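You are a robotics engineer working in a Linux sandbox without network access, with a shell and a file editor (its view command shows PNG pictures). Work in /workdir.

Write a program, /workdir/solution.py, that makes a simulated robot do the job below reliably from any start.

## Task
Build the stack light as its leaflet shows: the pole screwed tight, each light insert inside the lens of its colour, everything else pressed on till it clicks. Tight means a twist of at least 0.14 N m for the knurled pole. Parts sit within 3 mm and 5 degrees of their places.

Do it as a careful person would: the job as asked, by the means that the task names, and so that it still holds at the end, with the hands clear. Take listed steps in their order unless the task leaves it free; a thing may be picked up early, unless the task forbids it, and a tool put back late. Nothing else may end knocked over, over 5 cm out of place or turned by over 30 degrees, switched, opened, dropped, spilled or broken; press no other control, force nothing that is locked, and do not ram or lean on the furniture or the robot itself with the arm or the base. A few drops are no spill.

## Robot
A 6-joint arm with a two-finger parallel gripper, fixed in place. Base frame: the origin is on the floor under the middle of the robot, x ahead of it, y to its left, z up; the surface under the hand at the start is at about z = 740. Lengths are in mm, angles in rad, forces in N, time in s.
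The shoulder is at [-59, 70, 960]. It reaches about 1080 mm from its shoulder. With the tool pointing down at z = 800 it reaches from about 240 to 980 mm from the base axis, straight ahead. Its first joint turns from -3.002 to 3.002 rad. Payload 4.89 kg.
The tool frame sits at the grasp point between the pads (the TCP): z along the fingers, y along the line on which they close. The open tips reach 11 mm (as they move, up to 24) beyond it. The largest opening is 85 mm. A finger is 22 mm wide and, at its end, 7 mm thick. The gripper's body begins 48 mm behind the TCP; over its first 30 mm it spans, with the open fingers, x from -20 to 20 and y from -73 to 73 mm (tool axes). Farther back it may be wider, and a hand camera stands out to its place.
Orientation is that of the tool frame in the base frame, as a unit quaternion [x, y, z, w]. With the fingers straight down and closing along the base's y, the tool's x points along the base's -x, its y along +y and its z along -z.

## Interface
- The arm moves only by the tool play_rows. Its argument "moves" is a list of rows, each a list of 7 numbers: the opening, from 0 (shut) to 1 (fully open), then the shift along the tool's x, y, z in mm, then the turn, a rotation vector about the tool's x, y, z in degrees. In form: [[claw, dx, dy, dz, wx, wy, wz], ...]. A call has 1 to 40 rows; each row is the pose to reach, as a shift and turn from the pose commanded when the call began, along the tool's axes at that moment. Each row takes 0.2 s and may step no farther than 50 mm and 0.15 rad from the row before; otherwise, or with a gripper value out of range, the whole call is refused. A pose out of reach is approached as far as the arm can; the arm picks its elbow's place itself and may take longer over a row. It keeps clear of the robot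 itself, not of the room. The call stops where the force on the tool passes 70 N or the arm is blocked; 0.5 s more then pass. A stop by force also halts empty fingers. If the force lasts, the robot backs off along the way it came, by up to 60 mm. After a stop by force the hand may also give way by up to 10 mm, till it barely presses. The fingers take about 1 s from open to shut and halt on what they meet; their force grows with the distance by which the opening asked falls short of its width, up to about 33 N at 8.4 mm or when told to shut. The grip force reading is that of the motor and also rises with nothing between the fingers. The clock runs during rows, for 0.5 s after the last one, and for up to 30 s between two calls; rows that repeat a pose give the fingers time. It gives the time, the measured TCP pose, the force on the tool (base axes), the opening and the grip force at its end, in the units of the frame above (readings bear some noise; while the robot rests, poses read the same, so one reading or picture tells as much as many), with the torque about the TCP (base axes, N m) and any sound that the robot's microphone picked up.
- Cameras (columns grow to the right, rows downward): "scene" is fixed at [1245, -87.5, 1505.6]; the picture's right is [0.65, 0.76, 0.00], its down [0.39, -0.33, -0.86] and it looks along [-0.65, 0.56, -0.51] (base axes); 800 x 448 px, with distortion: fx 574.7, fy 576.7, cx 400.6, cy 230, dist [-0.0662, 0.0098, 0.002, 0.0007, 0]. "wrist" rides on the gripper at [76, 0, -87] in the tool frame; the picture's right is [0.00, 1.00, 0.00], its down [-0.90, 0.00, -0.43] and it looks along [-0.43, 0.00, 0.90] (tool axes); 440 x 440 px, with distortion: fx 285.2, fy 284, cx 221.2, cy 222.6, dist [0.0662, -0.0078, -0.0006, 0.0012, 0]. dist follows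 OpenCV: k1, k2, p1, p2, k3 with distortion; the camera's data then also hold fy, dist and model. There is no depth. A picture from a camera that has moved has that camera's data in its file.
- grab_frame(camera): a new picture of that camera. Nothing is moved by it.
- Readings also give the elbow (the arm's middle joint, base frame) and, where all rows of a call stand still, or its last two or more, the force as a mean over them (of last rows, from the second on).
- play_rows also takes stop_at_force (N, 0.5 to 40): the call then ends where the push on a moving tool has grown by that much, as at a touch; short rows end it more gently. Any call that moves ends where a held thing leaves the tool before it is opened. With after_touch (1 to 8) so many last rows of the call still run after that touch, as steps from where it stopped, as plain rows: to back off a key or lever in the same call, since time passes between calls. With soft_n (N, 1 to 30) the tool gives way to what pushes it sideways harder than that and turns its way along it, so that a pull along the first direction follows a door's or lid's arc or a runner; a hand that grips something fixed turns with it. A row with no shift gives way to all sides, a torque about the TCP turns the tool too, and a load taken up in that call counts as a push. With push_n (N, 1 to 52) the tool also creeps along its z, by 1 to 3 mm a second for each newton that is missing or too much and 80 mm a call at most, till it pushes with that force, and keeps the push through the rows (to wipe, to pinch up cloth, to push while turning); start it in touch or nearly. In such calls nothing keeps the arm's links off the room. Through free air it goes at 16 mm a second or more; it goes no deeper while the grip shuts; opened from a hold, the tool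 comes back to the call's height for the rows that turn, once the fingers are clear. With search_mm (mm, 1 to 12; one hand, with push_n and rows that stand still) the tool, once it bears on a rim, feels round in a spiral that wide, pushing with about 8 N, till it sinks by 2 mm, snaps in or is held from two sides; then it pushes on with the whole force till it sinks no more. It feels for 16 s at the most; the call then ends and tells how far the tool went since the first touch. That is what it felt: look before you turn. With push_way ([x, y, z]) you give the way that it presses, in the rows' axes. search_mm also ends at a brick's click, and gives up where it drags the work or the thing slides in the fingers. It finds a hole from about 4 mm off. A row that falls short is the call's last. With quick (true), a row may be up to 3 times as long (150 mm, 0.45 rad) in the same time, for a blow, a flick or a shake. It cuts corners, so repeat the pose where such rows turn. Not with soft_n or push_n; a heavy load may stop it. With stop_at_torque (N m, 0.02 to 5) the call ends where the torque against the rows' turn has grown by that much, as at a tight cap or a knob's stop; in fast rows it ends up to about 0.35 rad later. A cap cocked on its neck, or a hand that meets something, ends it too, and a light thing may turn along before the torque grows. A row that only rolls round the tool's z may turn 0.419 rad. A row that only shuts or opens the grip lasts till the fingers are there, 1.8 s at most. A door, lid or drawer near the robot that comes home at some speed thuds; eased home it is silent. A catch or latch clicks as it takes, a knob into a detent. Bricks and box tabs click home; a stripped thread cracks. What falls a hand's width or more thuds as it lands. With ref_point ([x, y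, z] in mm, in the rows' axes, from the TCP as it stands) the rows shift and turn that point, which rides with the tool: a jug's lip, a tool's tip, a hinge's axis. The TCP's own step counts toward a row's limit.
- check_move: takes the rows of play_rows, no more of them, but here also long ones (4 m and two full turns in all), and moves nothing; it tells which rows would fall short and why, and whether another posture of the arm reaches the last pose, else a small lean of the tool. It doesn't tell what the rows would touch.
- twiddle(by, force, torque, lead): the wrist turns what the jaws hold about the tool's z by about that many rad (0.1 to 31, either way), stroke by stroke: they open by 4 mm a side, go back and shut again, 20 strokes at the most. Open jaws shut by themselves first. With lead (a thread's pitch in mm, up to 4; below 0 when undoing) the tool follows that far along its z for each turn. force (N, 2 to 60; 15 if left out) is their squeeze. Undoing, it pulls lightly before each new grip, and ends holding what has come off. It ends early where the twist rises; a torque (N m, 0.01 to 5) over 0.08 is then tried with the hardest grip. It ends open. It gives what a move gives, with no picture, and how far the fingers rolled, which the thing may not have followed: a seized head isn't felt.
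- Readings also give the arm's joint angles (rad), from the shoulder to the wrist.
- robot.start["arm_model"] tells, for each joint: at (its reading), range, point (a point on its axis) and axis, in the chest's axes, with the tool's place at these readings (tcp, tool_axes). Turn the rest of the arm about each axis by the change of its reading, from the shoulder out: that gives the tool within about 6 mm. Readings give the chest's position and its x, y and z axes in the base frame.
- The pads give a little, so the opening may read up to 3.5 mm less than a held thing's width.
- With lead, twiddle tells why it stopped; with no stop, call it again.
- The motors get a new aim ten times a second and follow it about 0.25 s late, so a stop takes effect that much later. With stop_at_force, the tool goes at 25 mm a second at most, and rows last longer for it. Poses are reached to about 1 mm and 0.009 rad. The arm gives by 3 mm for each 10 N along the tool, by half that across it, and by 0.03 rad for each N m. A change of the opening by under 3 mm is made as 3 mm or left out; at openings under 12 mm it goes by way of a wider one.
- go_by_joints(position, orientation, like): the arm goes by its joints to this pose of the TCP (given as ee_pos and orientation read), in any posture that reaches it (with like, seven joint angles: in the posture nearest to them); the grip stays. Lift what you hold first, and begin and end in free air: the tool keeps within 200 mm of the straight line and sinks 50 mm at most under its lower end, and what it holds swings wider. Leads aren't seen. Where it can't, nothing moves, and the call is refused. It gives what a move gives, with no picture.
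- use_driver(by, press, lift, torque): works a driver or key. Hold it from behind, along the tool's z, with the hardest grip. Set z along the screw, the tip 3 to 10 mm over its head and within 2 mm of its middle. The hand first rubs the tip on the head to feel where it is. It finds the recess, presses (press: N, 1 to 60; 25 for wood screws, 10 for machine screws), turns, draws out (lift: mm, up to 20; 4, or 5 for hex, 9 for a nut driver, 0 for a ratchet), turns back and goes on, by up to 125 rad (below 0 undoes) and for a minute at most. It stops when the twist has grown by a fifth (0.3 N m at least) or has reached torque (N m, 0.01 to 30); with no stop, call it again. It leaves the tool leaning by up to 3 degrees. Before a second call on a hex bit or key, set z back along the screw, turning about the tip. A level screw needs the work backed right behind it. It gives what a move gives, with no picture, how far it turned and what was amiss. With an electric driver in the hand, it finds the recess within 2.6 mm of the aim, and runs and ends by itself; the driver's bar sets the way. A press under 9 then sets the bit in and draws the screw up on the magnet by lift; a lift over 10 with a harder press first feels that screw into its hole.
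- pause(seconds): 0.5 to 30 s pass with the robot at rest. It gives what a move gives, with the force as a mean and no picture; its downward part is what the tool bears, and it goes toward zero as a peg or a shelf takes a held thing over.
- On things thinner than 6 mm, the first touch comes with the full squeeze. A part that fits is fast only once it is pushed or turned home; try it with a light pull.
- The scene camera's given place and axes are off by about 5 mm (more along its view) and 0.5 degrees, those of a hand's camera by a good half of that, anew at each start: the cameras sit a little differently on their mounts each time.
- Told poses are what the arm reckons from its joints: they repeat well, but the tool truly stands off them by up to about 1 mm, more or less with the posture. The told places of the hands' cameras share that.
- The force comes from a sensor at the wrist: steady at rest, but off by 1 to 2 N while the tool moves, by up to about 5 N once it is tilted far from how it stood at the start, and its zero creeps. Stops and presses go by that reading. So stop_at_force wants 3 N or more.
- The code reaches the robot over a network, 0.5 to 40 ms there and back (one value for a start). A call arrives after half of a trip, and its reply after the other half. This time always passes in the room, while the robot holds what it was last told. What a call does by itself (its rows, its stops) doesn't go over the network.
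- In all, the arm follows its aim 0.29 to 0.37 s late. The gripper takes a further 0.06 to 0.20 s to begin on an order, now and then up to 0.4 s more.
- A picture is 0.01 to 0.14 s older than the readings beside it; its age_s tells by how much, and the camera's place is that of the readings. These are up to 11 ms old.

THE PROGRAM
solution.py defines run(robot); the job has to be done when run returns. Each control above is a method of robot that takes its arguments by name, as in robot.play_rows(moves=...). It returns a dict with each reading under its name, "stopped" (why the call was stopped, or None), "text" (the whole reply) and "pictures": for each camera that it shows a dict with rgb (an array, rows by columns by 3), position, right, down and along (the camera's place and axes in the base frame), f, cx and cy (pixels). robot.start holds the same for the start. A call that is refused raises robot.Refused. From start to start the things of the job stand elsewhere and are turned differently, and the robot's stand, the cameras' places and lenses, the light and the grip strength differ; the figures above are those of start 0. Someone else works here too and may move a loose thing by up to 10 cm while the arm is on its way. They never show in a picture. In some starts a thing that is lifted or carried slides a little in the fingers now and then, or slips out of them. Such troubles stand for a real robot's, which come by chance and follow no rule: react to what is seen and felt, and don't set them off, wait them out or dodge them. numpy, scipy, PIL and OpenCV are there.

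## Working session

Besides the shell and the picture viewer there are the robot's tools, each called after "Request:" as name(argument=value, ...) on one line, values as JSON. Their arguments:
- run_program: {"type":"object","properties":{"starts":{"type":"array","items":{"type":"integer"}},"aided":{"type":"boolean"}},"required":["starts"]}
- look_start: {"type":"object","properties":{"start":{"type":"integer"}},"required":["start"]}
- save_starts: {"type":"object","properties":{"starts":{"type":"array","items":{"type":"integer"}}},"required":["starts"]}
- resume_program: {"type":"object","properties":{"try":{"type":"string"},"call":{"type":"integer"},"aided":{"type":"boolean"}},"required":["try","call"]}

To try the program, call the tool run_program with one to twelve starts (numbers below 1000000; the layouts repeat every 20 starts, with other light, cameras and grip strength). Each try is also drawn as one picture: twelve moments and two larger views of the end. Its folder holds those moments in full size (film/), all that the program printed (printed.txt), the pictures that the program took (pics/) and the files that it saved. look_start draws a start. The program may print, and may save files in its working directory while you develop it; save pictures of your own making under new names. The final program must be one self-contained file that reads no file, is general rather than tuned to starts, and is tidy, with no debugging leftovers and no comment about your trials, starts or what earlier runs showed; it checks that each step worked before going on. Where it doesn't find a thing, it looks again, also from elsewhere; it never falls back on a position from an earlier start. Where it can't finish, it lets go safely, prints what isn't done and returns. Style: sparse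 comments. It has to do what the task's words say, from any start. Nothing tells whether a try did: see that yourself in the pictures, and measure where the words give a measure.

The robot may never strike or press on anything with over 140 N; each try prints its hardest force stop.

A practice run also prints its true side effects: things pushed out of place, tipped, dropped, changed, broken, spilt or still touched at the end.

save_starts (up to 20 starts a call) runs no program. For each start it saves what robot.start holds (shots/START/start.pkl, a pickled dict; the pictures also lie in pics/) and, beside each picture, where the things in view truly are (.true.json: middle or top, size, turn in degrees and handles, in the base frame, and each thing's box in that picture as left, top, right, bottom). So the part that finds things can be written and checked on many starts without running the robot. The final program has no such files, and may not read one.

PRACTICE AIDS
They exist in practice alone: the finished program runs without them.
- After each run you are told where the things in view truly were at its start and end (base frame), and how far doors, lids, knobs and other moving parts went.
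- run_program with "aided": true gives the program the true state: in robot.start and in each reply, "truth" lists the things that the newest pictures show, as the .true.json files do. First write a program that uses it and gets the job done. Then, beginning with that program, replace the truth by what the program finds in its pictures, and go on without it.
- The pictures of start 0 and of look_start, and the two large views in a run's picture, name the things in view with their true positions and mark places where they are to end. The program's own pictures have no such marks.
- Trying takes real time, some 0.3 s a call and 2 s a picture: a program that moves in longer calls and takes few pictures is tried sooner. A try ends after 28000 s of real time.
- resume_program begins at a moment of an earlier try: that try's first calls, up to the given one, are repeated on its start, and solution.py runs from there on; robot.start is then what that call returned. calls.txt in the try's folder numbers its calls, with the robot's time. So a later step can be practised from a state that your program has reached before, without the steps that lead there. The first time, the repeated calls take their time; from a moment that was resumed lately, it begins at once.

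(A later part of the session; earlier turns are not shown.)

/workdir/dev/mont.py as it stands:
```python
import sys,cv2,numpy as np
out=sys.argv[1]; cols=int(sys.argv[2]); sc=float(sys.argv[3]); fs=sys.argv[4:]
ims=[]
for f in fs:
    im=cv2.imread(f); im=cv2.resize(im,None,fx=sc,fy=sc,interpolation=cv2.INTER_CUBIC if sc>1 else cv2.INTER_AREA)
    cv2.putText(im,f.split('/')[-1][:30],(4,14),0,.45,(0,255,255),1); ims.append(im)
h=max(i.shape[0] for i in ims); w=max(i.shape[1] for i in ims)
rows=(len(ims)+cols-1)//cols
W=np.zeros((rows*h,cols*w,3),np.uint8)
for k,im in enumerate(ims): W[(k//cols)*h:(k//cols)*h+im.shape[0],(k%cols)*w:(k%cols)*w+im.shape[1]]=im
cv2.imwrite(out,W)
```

```bash
cd /workdir; ls; ls dev dev/src; wc -l dev/src/*; cat dev/src/01_parts.py
```

```text
dev
pics
runs
shots
solution.py
start0
view
dev:
base0.py
base1.py
cam0.py
dv.py
feet.pkl
m1.pkl
mont.py
src
stats.py
t_cal.py
t_dim.py
t_scene.py

dev/src:
01_parts.py
02_view.py
02b_find.py
03_hand.py
  129 dev/src/01_parts.py
  227 dev/src/02_view.py
  157 dev/src/02b_find.py
   26 dev/src/03_hand.py
  539 total
"""Builds the stack light: pole, terminal base, three inserts with their lenses, top cover.

Lengths are in mm and angles in rad, in the robot's base frame.
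"""
import itertools
from dataclasses import dataclass

import cv2
import numpy as np
from scipy import ndimage
from scipy.optimize import least_squares
from scipy.spatial.transform import Rotation

UP = np.array([0.0, 0.0, 1.0])


class GiveUp(Exception):
    """The job cannot go on."""


def unit(v):
    return v / np.linalg.norm(v, axis=-1, keepdims=True)


def turn(vector):
    return Rotation.from_rotvec(vector).as_matrix()


def level(heading):
    return np.array([np.cos(heading), np.sin(heading), 0.0])


def heading_of(v):
    return np.arctan2(v[1], v[0])


def angle_between(a, b):
    return np.arccos(np.clip(a @ b, -1, 1))


def box(xs, ys, zs):
    return np.array(list(itertools.product(xs, ys, zs)), float)


def ring(height, radius, n=32):
    a = np.arange(n) * 2 * np.pi / n
    return np.c_[radius * np.cos(a), radius * np.sin(a), np.full(n, height)]


# ------------------------------------------------------------------ the parts

class Kind:
    """A turned part, as cones (material, height, radius, height, radius) from its lower end up."""

    def __init__(self, name, cones, band=None, sink=0, push=0, slope=0.0, colour=None):
        self.name, self.cones, self.colour = name, cones, colour
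        self.band = band        # the stretch of heights that the pads may grip
        self.sink = sink        # how far it goes down over, or into, what carries it
        self.push = push        # the force that sends it home
        self.slope = slope      # of its axis when it lies on its side
        self.length = cones[-1][3]
        self.radius = max(max(c[2], c[4]) for c in cones)
        half = self.length / 2
        self.solids = [(m, np.vstack([ring(u0 - half, r0), ring(u1 - half, r1)]))
                       for m, u0, r0, u1, r1 in cones]
        self.hull = np.vstack([points for _, points in self.solids])
        if band:
            middle = np.mean(band)
            self.width = 2 * next(c[2] for c in cones if c[1] <= middle <= c[3])


def lens(colour):
    return Kind(colour + " lens",
                [(colour, 0, 22.7, 37, 22.7), ("black", 37, 23, 42, 23), ("black", 42, 18, 52, 18)],
                band=(11, 42), sink=10, push=32, colour=colour)


def insert(colour):
    return Kind(colour + " light insert",
                [("steel", 0, 6.8, 10, 6.8), ("white", 10, 9, 12.5, 9), (colour, 12.5, 8.7, 28, 8.7),
                 (colour, 28, 8.7, 32, 5)],
                band=(13, 29), sink=8, push=20, colour=colour)


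POLE = Kind("knurled pole",
            [("knurl", 0, 16, 16, 16), ("steel", 16, 11, 55, 11), ("cap", 55, 11, 56, 10)],
            band=(24, 54), sink=12, slope=-0.124)
BASE = Kind("terminal base",
            [("black", 0, 17, 5, 23), ("black", 5, 23, 22, 23), ("stripe", 22, 23, 25, 23),
             ("black", 25, 23, 32, 23), ("black", 32, 18, 42, 18)],
            band=(6, 32), sink=12, push=32)
COVER = Kind("top cover", [("black", 0, 23, 14, 23), ("black", 14, 23, 17, 20)],
             band=(2.5, 14), sink=10, push=32)
COLOURS = ("green", "orange", "red")
STEPS = [POLE, BASE, *(make(c) for c in COLOURS for make in (insert, lens)), COVER]

PLATE = np.array([49.6, 39.6, 5.0])
FOOT = Kind("foot", [("black", 5, 30, 10, 30), ("black", 10, 30, 20, 17), ("steel", 20, 5.5, 30.5, 5.5),
                     ("steel", 30.5, 5.5, 32, 4.5)])
FOOT.solids.insert(0, ("plate", box([-PLATE[0], PLATE[0]], [-PLATE[1], PLATE[1]], [PLATE[2] - 16])))
FOOT.hull = np.vstack([points for _, points in FOOT.solids])


@dataclass
class Part:
    kind: Kind
    centre: np.ndarray
    axes: np.ndarray
    rest: str = "up"            # up, down, side, or held

    @property
    def axis(self):
        return self.axes[:, 2]

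    def world(self, points):
        return points @ self.axes.T + self.centre

    def moved(self, shift=(0, 0, 0), spin=(0, 0, 0)):
        return Part(self.kind, self.centre + shift, turn(spin) @ self.axes, self.rest)


def resting(kind, xy, floor, rest="up", heading=0.0):
    """The part as it rests on a level surface; on its side, its top end points along heading."""
    tip = {"up": 0, "down": np.pi, "side": np.pi / 2 - kind.slope}[rest]
    axes = turn(UP * heading) @ turn([0, tip, 0])
    height = kind.length / 2 if rest != "side" else -(kind.hull @ axes[2]).min()
    return Part(kind, np.array([xy[0], xy[1], floor + height]), axes, rest)
```

```bash
cd /workdir; cat dev/src/02_view.py dev/src/02b_find.py dev/src/03_hand.py
```

```text
# ------------------------------------------------------------------ pictures

HUES = {"red": -6, "orange": 55, "green": 156, "yellow": 82}
METALS = ("steel", "knurl", "cap", "plate", "white", "stripe")


def ramp(x, zero, one):
    return np.clip((x - zero) / (one - zero), 0, 1).astype(np.float32)


def fill(image, outline, value):
    cv2.fillConvexPoly(image, np.round(outline * 16).astype(np.int32), value, shift=4)


def sample(image, uv):
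    uv = uv.astype(np.float32)
    return cv2.remap(image, uv[..., 0], uv[..., 1], cv2.INTER_LINEAR)


class View:
    """An undistorted picture with its camera and, for each pixel, what it seems to show."""

    def __init__(self, picture, position=None, axes=None):
        self.position = np.array(picture["position"], float) if position is None else position
        self.axes = told_axes(picture) if axes is None else axes
        self.focal = np.array([picture["f"], picture.get("fy", picture["f"])])
        self.middle = np.array([picture["cx"], picture["cy"]])
        self.size = np.array(picture["rgb"].shape[1::-1])
        k = np.array([[self.focal[0], 0, self.middle[0]], [0, self.focal[1], self.middle[1]], [0, 0, 1]])
        maps = cv2.initUndistortRectifyMap(k, np.array(picture.get("dist", [0] * 5), float), None, k,
                                           tuple(map(int, self.size)), cv2.CV_32FC1)
        rgb = np.asarray(picture["rgb"], np.float32)
        self.rgb = cv2.GaussianBlur(cv2.remap(rgb, *maps, cv2.INTER_CUBIC).clip(0, 255), (0, 0), 0.7)
        inside = cv2.remap(np.ones(rgb.shape[:2], np.float32), *maps, cv2.INTER_LINEAR) > 0.99
        self.open = ndimage.binary_erosion(inside, iterations=3).astype(np.float32)
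        self.classify()

    def classify(self):
        log = np.log(self.rgb + 6)
        blue = log[..., 2] - log[..., 0]
        bench = (blue > 0.14) & (blue < 0.7) & (self.rgb.mean(2) > 45)
        log -= np.median(log[bench], 0) if bench.sum() > 500 else np.log([110, 132, 147])
        light = log.mean(2)
        red, blue = log[..., 0] - log[..., 1], log[..., 2] - log[..., 1]
        strength = np.hypot(red - 0.16, blue + 0.1)
        hue = np.degrees(np.arctan2(-blue - 0.13, red - 0.2))
        grey = ramp(strength, 0.4, 0.25)
        warm = cv2.GaussianBlur(red - blue, (0, 0), 0.8)
        table = ramp(np.abs(warm - 0.01), 0.19, 0.11) * grey * ramp(light, -1.25, -0.9) * ramp(light, 0.5, 0.35)
        self.shows = {name: (1 - grey) * ramp(np.abs(hue - h), 22 if name == "green" else 17, 10)
                      for name, h in HUES.items()}
        self.shows["table"] = table
        self.shows["black"] = grey * (1 - table) * ramp(light, -0.2, -0.5)
        self.shows["paper"] = grey * (1 - table) * ramp(light, -0.45, -0.15)
        rough = np.abs(light - cv2.GaussianBlur(light, (0, 0), 3))
        rough = ramp(cv2.GaussianBlur(rough, (0, 0), 1.5), 0.03, 0.09)
        self.shows["metal"] = grey * np.maximum(1 - table, rough) * ramp(light, -1.6, -0.9)
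        self.light = light
        self.evidence = {}

    def project(self, points):
        p = (points - self.position) @ self.axes
        return p[..., :2] / np.maximum(p[..., 2:], 5) * self.focal + self.middle

    def on_level(self, uv, z):
        n = (np.asarray(uv, float) - self.middle) / self.focal
        ray = np.concatenate([n, np.ones_like(n[..., :1])], -1) @ self.axes.T
        return self.position + ray * (z - self.position[2]) / np.minimum(ray[..., 2:], -1e-3)

    def scale(self, point):
        """Pixels for each mm at this point."""
        return self.focal[0] / max((point - self.position) @ self.axes[:, 2], 5)

    def sees(self, points):
        """The share of these points that is in the picture and not hidden by the hand."""
        points = np.atleast_2d(points)
        ahead = (points - self.position) @ self.axes[:, 2] > 30
        return float((sample(self.open, self.project(points)[None])[0] * ahead).mean())

    def cover(self, solids, rim):
        """The pixels that these convex solids hide, with a rim round them."""
        mask = np.zeros(self.open.shape, np.uint8)
        for points in solids:
            if ((points - self.position) @ self.axes[:, 2]).max() > 20:
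                fill(mask, cv2.convexHull(self.project(points).clip(-4000, 4000).astype(np.float32))[:, 0], 1)
        return cv2.dilate(mask, cv2.getStructuringElement(cv2.MORPH_ELLIPSE, (2 * rim + 1,) * 2)) > 0

    def outlines(self, part):
        """Material, corners in the part's frame and outline in the picture of each solid, far ones first."""
        height = (self.position - part.centre) @ part.axis
        found = []
        for material, points in sorted(part.kind.solids, key=lambda s: -abs(s[1][:, 2].mean() - height)):
            uv = self.project(part.world(points)).clip(-4000, 4000)
            corners = cv2.convexHull(uv.astype(np.float32), returnPoints=False)[:, 0]
            found.append((material, points[corners], uv[corners]))
        return found


def told_axes(picture):
    u, _, vt = np.linalg.svd(np.array([picture["right"], picture["down"], picture["along"]], float).T)
    return u @ vt


def paint(outlines, rim, zoom=1):
    """A small picture of the solids' numbers (0 is the background) and its corner in the view."""
    every = np.vstack([uv for _, _, uv in outlines])
    corner = np.floor(every.min(0)).astype(int) - rim
    size = np.minimum(np.ceil(every.max(0)).astype(int) + rim + 1 - corner, 700)
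    labels = np.zeros(size[::-1] * zoom, np.uint8)
    for number, (_, _, uv) in enumerate(outlines, 1):
        fill(labels, (uv - corner) * zoom, number)
    return labels, corner


def crop(image, corner, shape):
    """A window of the image, with zeros beyond its border."""
    window = np.zeros(shape, np.float32)
    (x0, y0), (x1, y1) = np.maximum(corner, 0), np.minimum(corner + shape[::-1], image.shape[::-1])
    if x1 > x0 and y1 > y0:
        window[y0 - corner[1]:y1 - corner[1], x0 - corner[0]:x1 - corner[0]] = image[y0:y1, x0:x1]
    return window


# ------------------------------------------------------------------ fitting shapes to edges

def model_edges(view, part):
    """Points (in the part's frame) on its visible borders, their normals in the picture and materials."""
    outlines = view.outlines(part)
    labels, corner = paint(outlines, 3, zoom=3)
    names = np.array([""] + [material for material, _, _ in outlines])
    points, normals, inner, outer = [], [], [], []
    for number, (material, corners, uv) in enumerate(outlines, 1):
        side = np.roll(uv, -1, 0) - uv
        length = np.linalg.norm(side, axis=1)
        at = np.arange(0.5, length.sum(), max(2.0, length.sum() / 110))
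        k = np.searchsorted(np.cumsum(length), at)
        share = 1 - (np.cumsum(length)[k] - at) / length[k]
        p = corners[k] + share[:, None] * (np.roll(corners, -1, 0)[k] - corners[k])
        n = side[k][:, ::-1] * [1, -1] / length[k, None]
        spot = view.project(part.world(p))
        n *= np.sign(((spot - uv.mean(0)) * n).sum(1))[:, None]
        probe = np.round((spot[None] - corner + np.array([-0.6, 0.9])[:, None, None] * n) * 3).astype(int)
        probe = probe.clip(0, np.array(labels.shape[::-1]) - 1)
        within, beyond = labels[probe[..., 1], probe[..., 0]]
        keep = (within == number) & (beyond < number) & (names[beyond] != material)
        points.append(p[keep])
        normals.append(n[keep])
        inner += [material] * keep.sum()
        outer += list(names[beyond[keep]])
    return np.vstack(points), np.vstack(normals), np.array(inner), np.array(outer)


def match_edges(view, part, reach):
    """Pairs the part's borders with the picture's edges up to reach pixels away."""
    points, normals, inner, outer = model_edges(view, part)
    uv = view.project(part.world(points))
    if len(points):
        keep = sample(view.open, uv[:, None] + normals[:, None] * np.array([-2, 0, 2])[:, None]).min(1) > 0.9
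        points, normals, inner, outer, uv = (a[keep] for a in (points, normals, inner, outer, uv))
    if not len(points):
        return points, normals, uv, np.zeros(0)
    steps = np.arange(-reach - 2, reach + 2.1, 0.5)
    line = uv[:, None] + normals[:, None] * steps[:, None]
    along = (normals[:, ::-1] * [1, -1])[:, None]
    rgb = sum(sample(view.rgb, line + k * along) for k in (-1, 0, 1)) / 3
    change = np.zeros(line.shape[:2])
    change[:, 1:-1] = np.linalg.norm(rgb[:, 2:] - rgb[:, :-2], axis=2)
    fitting = np.ones_like(change)
    for material in ("black", *COLOURS):
        for sides, sign in ((outer, -1), (inner, 1)):
            rows = sides == material
            if rows.any():
                shows = view.shows[material] if material != "black" else ramp(view.light, 0.0, -1.6)
                across = sign * 1.5 * normals[rows, None]
                drop = sample(shows, line[rows] - across) - sample(shows, line[rows] + across)
                fitting[rows] = 0.1 + 0.9 * ramp(drop, 0, 0.5 if material != "black" else 0.1)
    peak = (change >= np.roll(change, 1, 1)) & (change >= np.roll(change, -1, 1)) & (np.abs(steps) <= reach)
    merit = np.sqrt(change) * fitting * peak * np.exp(-0.5 * (steps / (0.8 * reach)) ** 2)
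    best = (merit * (sample(view.open, line) > 0.9)).argmax(1).clip(1, len(steps) - 2)
    rows = np.arange(len(best))
    a, b, c = (change[rows, best + k] for k in (-1, 0, 1))
    offset = steps[best] + 0.25 * ((a - c) / np.minimum(a - 2 * b + c, -1e-6)).clip(-2, 2)
    weight = ramp(b, 3, 16) * fitting[rows, best] * (merit[rows, best] > 0)
    return points, normals, uv + normals * offset[:, None], weight


def edge_errors(view, part, match):
    points, normals, uv, weight = match
    return ((view.project(part.world(points)) - uv) * normals).sum(1) * np.sqrt(weight)


def fit_edges(place, spread, reaches):
    """Finds the values for which place(values), a list of (view, part), agrees best with the edges."""
    spread = np.array(spread, float)
    values = np.zeros(len(spread))
    for reach in reaches:
        matches = [match_edges(view, part, reach) for view, part in place(values)]

        def errors(scaled):
            found = [edge_errors(view, part, match) for (view, part), match in zip(place(scaled * spread), matches)]
            found = np.concatenate(found) / (0.25 * reach)
            return np.r_[np.sign(found) * np.sqrt(np.log1p(found ** 2)), scaled]

        values = least_squares(errors, values / spread, max_nfev=8, x_scale="jac").x * spread
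    return values


def edge_support(view, part):
    """How much of the part's visible outline lies on edges, and how many points were tried."""
    points, normals, uv, weight = match_edges(view, part, 2)
    miss = ((view.project(part.world(points)) - uv) * normals).sum(1)
    return float((weight * np.exp(-0.5 * (miss / 0.8) ** 2)).sum() / max(len(points), 1)), len(points)


def settle(part, views, reaches=(5, 3, 2)):
    """The resting part, shifted and turned on its surface to fit the views."""
    views = [view for view in views if view.sees(part.world(part.kind.hull[::8])) > 0.3]
    if not views:
        return part
    turns = part.rest == "side" or part.kind is FOOT

    def placed(v):
        return part.moved((v[0], v[1], 0), UP * (v[2] if turns else 0))

    return placed(fit_edges(lambda v: [(view, placed(v)) for view in views], [5, 5, 0.3][:2 + turns], reaches))


# ------------------------------------------------------------------ finding things

LEAFLET = np.array([210.0, 158.0, 262.0])   # half its width, and the run and rise of its face


def evidence(view, kind):
    """For each material of this kind, and for the rim round it, how well each pixel agrees."""
    if kind.colour not in view.evidence:
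        shows = view.shows
        tinted = sum(shows[name] for name in HUES)
        maps = {"black": 1.5 * shows["black"] - 0.5 - 0.5 * shows["table"] - 0.5 * shows["paper"],
                "metal": 1.5 * shows["metal"] - 0.5 - 0.5 * tinted,
                "rim": 0.5 * shows["table"] - 0.5 * shows["paper"] - 0.3 * shows["black"]}
        if kind.colour:
            maps[kind.colour] = 2.0 * shows[kind.colour] - 0.5 - 0.5 * shows["table"] - 0.5 * shows["black"]
            maps["rim"] = maps["rim"] - 1.5 * shows[kind.colour]
        view.evidence[kind.colour] = maps
    return view.evidence[kind.colour]


def agreement(view, part, usable, slack=0):
    """Summed agreement for each shift of up to slack pixels, and the visible and whole area, all in mm²."""
    scale = view.scale(part.centre)
    rim = int(np.clip(round(4 * scale), 2, 12))
    outlines = view.outlines(part)
    labels, corner = paint(outlines, rim + 1)
    channels = np.array([""] + ["metal" if m in METALS else m for m, _, _ in outlines])
    body = (labels > 0).astype(np.uint8)
    masks = {name: (channels == name)[labels] for name in set(channels[1:])}
    masks["rim"] = cv2.dilate(body, np.ones((2 * rim + 1,) * 2, np.uint8)) > cv2.dilate(body, np.ones((3, 3), np.uint8))
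    shape = (labels.shape[0] + 2 * slack, labels.shape[1] + 2 * slack)
    seen = crop(usable, corner - slack, shape)
    total = 0
    for name, mask in masks.items():
        window = crop(evidence(view, part.kind)[name], corner - slack, shape) * seen
        total = total + (cv2.matchTemplate(window, mask.astype(np.float32), cv2.TM_CCORR) if slack
                         else (window * mask).sum())
    visible = (crop(usable, corner, labels.shape) * body).sum()
    return total / scale ** 2, visible / scale ** 2, max(body.sum(), 1) / scale ** 2


def judge(part, sights):
    """Agreement for each mm² that is seen, the summed agreement, and how many whole sights that is worth."""
    total = area = count = 0.0
    for view, usable in sights:
        if view.sees(part.world(part.kind.hull[::8])) > 0.3:
            score, visible, whole = agreement(view, part, usable)
            total, area, count = total + score, area + visible, count + visible / whole
    return total / max(area, 1), total, count


def seeds(view, channel, usable, floor):
    """The middles of the patches that show this material."""
    scale = view.scale(view.on_level(view.middle, floor))
    shows = view.shows[channel] * usable
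    if channel == "metal":
        others = sum(view.shows[name] for name in HUES) + ndimage.binary_opening(
            view.shows["black"] > 0.5, iterations=max(2, int(9 * scale)))
        shows = shows * ~ndimage.binary_dilation(others > 0.5, iterations=max(2, int(6 * scale)))
    blurred = cv2.GaussianBlur(shows.astype(np.float32), (0, 0), max(1.5, (4 if channel in HUES else 8) * scale))
    peaks = (blurred == ndimage.maximum_filter(blurred, max(5, int(30 * scale)))) & (blurred > 0.3)
    labels, count = ndimage.label(peaks)
    found = sorted(ndimage.center_of_mass(peaks, labels, range(1, count + 1)),
                   key=lambda at: -blurred[int(at[0]), int(at[1])])
    return np.array(found[:25]).reshape(-1, 2)[:, ::-1]


def guesses(view, usable, kinds, floor, within):
    """Rough poses in which these kinds would explain patches of the picture."""
    found = []
    for channel in (*COLOURS, "black", "metal"):
        wanted = [k for k in kinds if (k.colour or ("metal" if k is POLE else "black")) == channel]
        for uv in seeds(view, channel, usable, floor) if wanted else ():
            if not within(view.on_level(uv, floor + 15)):
                continue
            for kind in wanted:
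                rests = {"up": np.arange(12) * np.pi / 12} if kind is FOOT else {
                    "up": [0], "down": [0], "side": np.arange(16) * np.pi / 8}
                for rest, headings in rests.items():
                    tried = []
                    for heading in headings:
                        part = resting(kind, (0, 0), floor, rest, heading)
                        part.centre = view.on_level(uv, part.centre[2])
                        slack = int(0.55 * max(kind.length, 2 * kind.radius) * view.scale(part.centre)) + 2
                        total, _, whole = agreement(view, part, usable, min(slack, 90))
                        shift = np.array(np.unravel_index(total.argmax(), total.shape)[::-1]) - min(slack, 90)
                        part.centre = view.on_level(uv + shift, part.centre[2])
                        tried.append((total.max() / whole, part))
                    share, part = max(tried, key=lambda t: t[0])
                    if share > 0.3:
                        found.append(part)
                        if kind is POLE and rest == "side":
                            found.append(max((t for t in tried if t[1].axis @ part.axis < -0.5),
                                             key=lambda t: t[0])[1])
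    return found


def overlap(a, b):
    core = [min(p.kind.radius, p.kind.length / 2) for p in (a, b)]
    return np.linalg.norm((a.centre - b.centre)[:2]) < 0.9 * sum(core)


def detect(sights, kinds, floor, within, taken=()):
    """The best pose of each of these kinds in the sights, which are pairs of a view and its usable pixels."""
    rough = [part for view, usable in sights for part in guesses(view, usable, kinds, floor, within)]
    rough = sorted(((judge(part, sights), part) for part in rough), key=lambda r: -r[0][1])
    kept, ranked = [], []
    for (share, _, _), part in rough:
        same = [p for p in kept if p.kind is part.kind and p.rest == part.rest and p.axis @ part.axis > 0.8]
        if share < 0.25 or len(same) > 2 or any(np.linalg.norm(p.centre - part.centre) < 12 for p in same):
            continue
        kept.append(part)
        views = [view for view, _ in sights if view.sees(part.world(part.kind.hull[::8])) > 0.6]
        part = settle(part, views, (4, 3, 2))
        share, total, count = judge(part, sights)
        edges = np.mean([edge_support(view, part)[0] for view in views]) if views else 0
        if share > 0.5 and count > 0.6 and edges > 0.25 and within(part.centre):
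            ranked.append((total * (0.3 + edges), part))
    found = {}
    for _, part in sorted(ranked, key=lambda r: -r[0]):
        if part.kind not in found and not any(overlap(part, other) for other in (*found.values(), *taken)):
            found[part.kind] = part
    return found


def leaflet_points(corner, across, up):
    """Points on the plane of a leaflet given as (x, y, heading, floor); across and up are in mm."""
    slant = np.hypot(LEAFLET[1], LEAFLET[2])
    x, y, heading, floor = (np.asarray(v)[..., None] for v in corner)
    back = np.maximum(up, 0) * LEAFLET[1] / slant + np.minimum(up, 0)
    return np.stack(np.broadcast_arrays(x + across * np.cos(heading) - back * np.sin(heading),
                                        y + across * np.sin(heading) + back * np.cos(heading),
                                        floor + np.maximum(up, 0) * LEAFLET[2] / slant), -1)


def fit_leaflet(views, guess, spans):
    """Searches round the guess for the leaflet: paper inside its border and none outside."""
    x, up, half, rim = np.linspace(-195, 195, 14), np.linspace(10, 290, 8), LEAFLET[0], 6
    across = np.r_[x, x, x, *(np.full(8, side * (half + out)) for out in (-rim, rim) for side in (-1, 1))]
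    ups = np.r_[np.full(14, rim), np.full(14, -rim), np.full(14, 295), np.tile(up, 4)]
    sign = np.r_[np.ones(14), -np.ones(14), np.full(14, 0.5), np.ones(16), -np.ones(16)]
    best, share = np.array(guess, float), 0.0
    for span in spans:
        a, b, c = (g.ravel() for g in np.meshgrid(*(np.linspace(-s, s, n) for s, n in zip(span, (21, 31, 13)))))
        spot = best[:2] + np.outer(a, level(best[2])[:2]) + np.outer(b, level(best[2] + np.pi / 2)[:2])
        points = leaflet_points((spot[:, 0], spot[:, 1], best[2] + c, best[3]), across, ups)
        score, weight = 0, 0
        for view in views:
            uv = view.project(points)
            sheet = (view.shows["paper"] * ramp(view.light, -0.25, 0.1) - 0.5) * view.open
            score = score + (sample(sheet, uv) * sign).sum(1)
            weight = weight + (sample(view.open, uv) * np.abs(sign)).sum(1)
        k = score.argmax()
        best, share = np.r_[spot[k], best[2] + c[k], best[3]], 2 * score[k] / max(weight[k], 20)
    return best, share


# ------------------------------------------------------------------ the hand

DOWN = np.diag([-1.0, 1.0, -1.0])
FULL_OPENING = 85.0


def tool_axes(heading, tilt=0.0):
    """Fingers down and the camera looking along heading; a positive tilt raises the camera's side."""
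    return turn(UP * heading) @ DOWN @ turn([0, tilt, 0])


def tip_reach(opening):
    """How far the fingertips stand beyond the TCP; the fingers swing on 57.5 mm links."""
    return np.sqrt(57.5 ** 2 - (opening / 2 - 5.5) ** 2) - 33


def hand_solids(opening):
    """What the wrist camera sees of the hand, as convex solids in the tool frame."""
    y, z = opening / 2, tip_reach(opening)
    finger = [box([-11, 11], [y, y + 7], [z - 38, z]),
              np.vstack([box([-11, 11], [y + 7, y + 11], [z - 8]), box([-14, 14], [y + 3, y + 17], [z - 34, z - 46])]),
              np.vstack([box([-20, 20], [y - 1, y + 16], [z - 37, z - 50]), box([-20, 20], [4, 21], [-88, -74])]),
              np.vstack([box([-14, 14], [y + 10, y + 33], [z - 41, z - 60]), box([-14, 14], [45, 72], [-90, -66])])]
    return finger + [points * [1, -1, 1] for points in finger] + [box([-16, 16], [-30, 30], [-90, -68])]
```

```bash
cd /workdir; cat dev/dv.py dev/t_scene.py dev/base1.py dev/t_cal.py
```

```text
import glob,pickle,time
for f in sorted(glob.glob('/workdir/dev/src/*.py')): exec(open(f).read())
np.set_printoptions(suppress=True, precision=2, linewidth=200)
MR=None
def shot_view(s,mount=np.zeros(6),rim=3,v=None):
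    M=np.array([[0,-.9026,-.4305],[1,0,0],[0,-.4305,.9026]])
    R=told_axes(s['pic'])@M.T
    pos=s['p']+R@(np.array([76.2,0,-86])+mount[:3]); ax=R@M@turn(mount[3:])
    if v is None:
        v=View(s['pic'],pos,ax); v.tool=(s['p'],R)
        v.open[v.cover([q@R.T+s['p'] for q in hand_solids(s['opening'])],rim)]=0
    else: v.position,v.axes=pos,ax
    return v
def overlay(v,parts,zoom=4,pad=12,size=None,gamma=.7):
    uv=np.vstack([v.project(p.world(p.kind.hull)) for p in parts]); c=(uv.min(0)+uv.max(0))/2; h=int(np.ptp(uv,axis=0).max()/2+pad)
    if size: zoom=size/(2*h)
    M=np.array([[zoom,0,zoom*(h-c[0])],[0,zoom,zoom*(h-c[1])]]); n=size or int(2*h*zoom)
    im=cv2.warpAffine((255*(v.rgb[...,::-1]/255)**gamma*(.6+.4*v.open[...,None])).astype(np.uint8),M,(n,n),flags=cv2.INTER_CUBIC)
    for p in parts:
        P=model_edges(v,p)[0]
        for q in v.project(p.world(P))@M[:,:2].T+M[:,2]: cv2.circle(im,(int(q[0]*8),int(q[1]*8)),8,(255,0,255),-1,cv2.LINE_AA,3)
    return im
def grid(ims,cols,path):
    h=max(i.shape[0] for i in ims); w=max(i.shape[1] for i in ims)
    W=np.zeros(((len(ims)+cols-1)//cols*h,cols*w,3),np.uint8)
    for k,im in enumerate(ims): W[(k//cols)*h:(k//cols)*h+im.shape[0],(k%cols)*w:(k%cols)*w+im.shape[1]]=im
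    cv2.imwrite(path,W)
exec(open('dev/dv.py').read())
import json
FO=pickle.load(open('dev/feet.pkl','rb'))
for i in range(20):
    d=pickle.load(open(f'shots/{i}/start.pkl','rb')); v=View(d['pictures']['scene']); t=time.time()
    f=detect([(v,v.open)],[FOOT],740,lambda p:np.hypot(*p[:2])<1100).get(FOOT)
    if f is None: print(i,'NO FOOT'); continue
    h=heading_of(f.axes[:,0]); 
    if level(h+np.pi/2)@f.centre<0: h+=np.pi
    L,sh=fit_leaflet([v],[*(f.centre+220*level(h+np.pi/2))[:2],h,740],[(200,150,.4),(25,15,.08)])
    rel=(np.r_[L[:2],0]-f.centre)@turn(UP*h)
    print(i,f.centre[:2],round(np.degrees(h)%360),FO.get(i,[''])[0],np.array(judge(f,[(v,v.open)])),round(edge_support(v,f)[0],2),'leaf',rel[:2],round(np.degrees(L[2]-h)),round(sh,2),round(time.time()-t,1))
import numpy as np, cv2, pickle
from scipy.spatial.transform import Rotation as Rot
np.set_printoptions(suppress=True, precision=2, linewidth=200)
Z=np.array([0,0,1.])
def rz(a): return Rot.from_rotvec([0,0,a]).as_matrix()
def ry(a): return Rot.from_rotvec([0,a,0]).as_matrix()
DOWN=np.diag([-1.,1,-1])
def tool(yaw,tilt=0): return rz(yaw)@DOWN@ry(tilt)
def tip(w): return np.sqrt(57.5**2-(w/2-5.5)**2)-33
KNOWN={'stopped','text','time','ee_pos','orientation','ft_force','wrist_torque','opening','grasp_force','joint angles','elbow',"joints allow a turn about the tool's z of",'chest position','chest axes','truth','pictures'}
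class Arm:
    def __init__(s,robot):
        s.r=robot; s.truth={}; s.take(robot.start); s.claw=1.0 if s.o['opening']>60 or s.o['grasp_force']<5 else 0.; s.shots=[]; s.sync()
    def sync(s): s.cp=s.p.copy(); s.cR=s.R.copy()
    def tr(s,o):
        for x in o.get('truth') or []: s.truth[x['name']]=x
    def take(s,o):
        s.o=o; s.p=np.array(o['ee_pos'],float); s.R=Rot.from_quat(o['orientation']).as_matrix(); s.tr(o)
        return o
    def log(s,tag):
        o=s.o
        print(tag,'p',s.p,'e',s.p-s.cp,np.degrees(Rot.from_matrix(s.R@s.cR.T).as_rotvec()).round(1),'t',o['time'],'F',o['ft_force'],'M',o['wrist_torque'],'w',o['opening'],o['grasp_force'],o['stopped'] or '',{k:v for k,v in o.items() if k not in KNOWN} or '')
    def go(s,p,R=None,step=45,turn=.14,tag=None,hold=0,**kw):
        R=s.cR if R is None else R; p=np.array(p,float)
        d=s.cR.T@(p-s.cp); w=Rot.from_matrix(s.cR.T@R).as_rotvec()
        n=int(max(1,np.ceil(np.linalg.norm(d)/step),np.ceil(np.linalg.norm(w)/turn)))
        rows=[[s.claw,*(d*k/n),*np.degrees(w*k/n)] for k in range(1,n+1)]; rows+=[rows[-1]]*hold
        o=s.take(s.r.play_rows(moves=[[float(x) for x in r] for r in rows],**kw))
        s.cp=p;s.cR=R
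        if tag or o['stopped']: s.log(tag)
        if o['stopped'] or 'push_n' in kw: s.sync()
        return o
    def grip(s,w,n=1):
        s.claw=w/85
        o=s.take(s.r.play_rows(moves=[[s.claw,0,0,0,0,0,0]]*n))
        if w==0: s.log('grip')
        return o
    def shot(s,name,cam='wrist'):
        o=s.r.grab_frame(camera=cam); s.tr(o)
        pic=o['pictures'][cam]
        s.shots.append(dict(name=name,pic=pic,p=s.p.copy(),R=s.R.copy(),truth=o.get('truth'),opening=s.o['opening']))
        cv2.imwrite(f'v_{len(s.shots):02d}_{name}.png',pic['rgb'][...,::-1])
        pickle.dump(s.shots,open('shots.pkl','wb'))
        return o
    def tell(s,n):
        t=s.truth[n]; print(n,t['centre'],t['yaw'],t['tilt'],t['foot_top_z']); return t
def lying_grasp(c,ax,R,w,h0=2):
    T=c.copy(); T[2]=740+h0+11*abs(R[2,0])
    u=np.linspace(-40,40,161); q=(c+u[:,None]*ax-T)@R
    ok=(abs(q[:,0])<=11)&(q[:,2]<=0)&(q[:,2]>-37); print('contact',np.ptp(u[ok]))
    return T-u[ok].mean()*ax-R[:,2]*tip(w)
exec(open('dev/dv.py').read())
S=pickle.load(open('runs/004_start1/shots.pkl','rb'))
C=S[:7]; V=[shot_view(s,rim=10) for s in C]
foot=resting(FOOT,(370,625),740)
def place(v):
    f=foot.moved(v[6:9],UP*v[9])
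    return [(shot_view(s,v[:6],v=w),f) for s,w in zip(C,V)]
t=time.time(); x=fit_edges(place,[3,3,3,.007,.007,.007,5,5,3,.1],(8,5,3,2)); print(x[:3],np.degrees(x[3:6]),x[6:],time.time()-t)
P=place(x)
for v,f in P: print(edge_support(v,f), settle(f,[v]).centre)
pickle.dump(x,open('dev/m1.pkl','wb'))
ims=[overlay(v,[f],size=440) for v,f in P[:4]]
for k in (0,8,9,21):
    v=shot_view(S[k],x[:6],rim=0); im=(255*(v.rgb[...,::-1]/255)**.6).astype(np.uint8).copy()
    cs,_=cv2.findContours(v.open.astype(np.uint8),cv2.RETR_LIST,cv2.CHAIN_APPROX_NONE); cv2.drawContours(im,cs,-1,(0,255,255),1); ims.append(im)
grid(ims,4,'view/a.png')
```

View /workdir/start0/pics/000_scene.png

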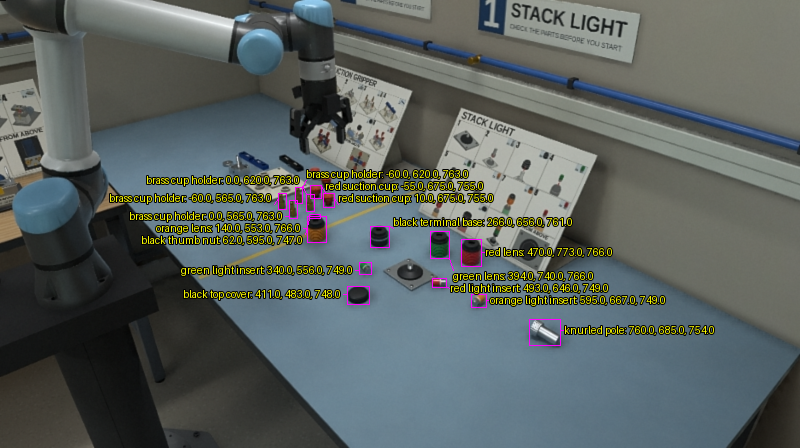

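```bash
cd /workdir; python dev/mont.py view/a.png 3 0.8 $(for i in 2 3 4 6 8 11 12 15 16; do ls shots/$i/pics/*scene*.png | head -1; done); ls shots/0 shots/0/pics
```

```text
shots/0:
pics
start.pkl

shots/0/pics:
000_scene.json
000_scene.png
000_scene.true.json
000_wrist.json
000_wrist.png
000_wrist.true.json
```

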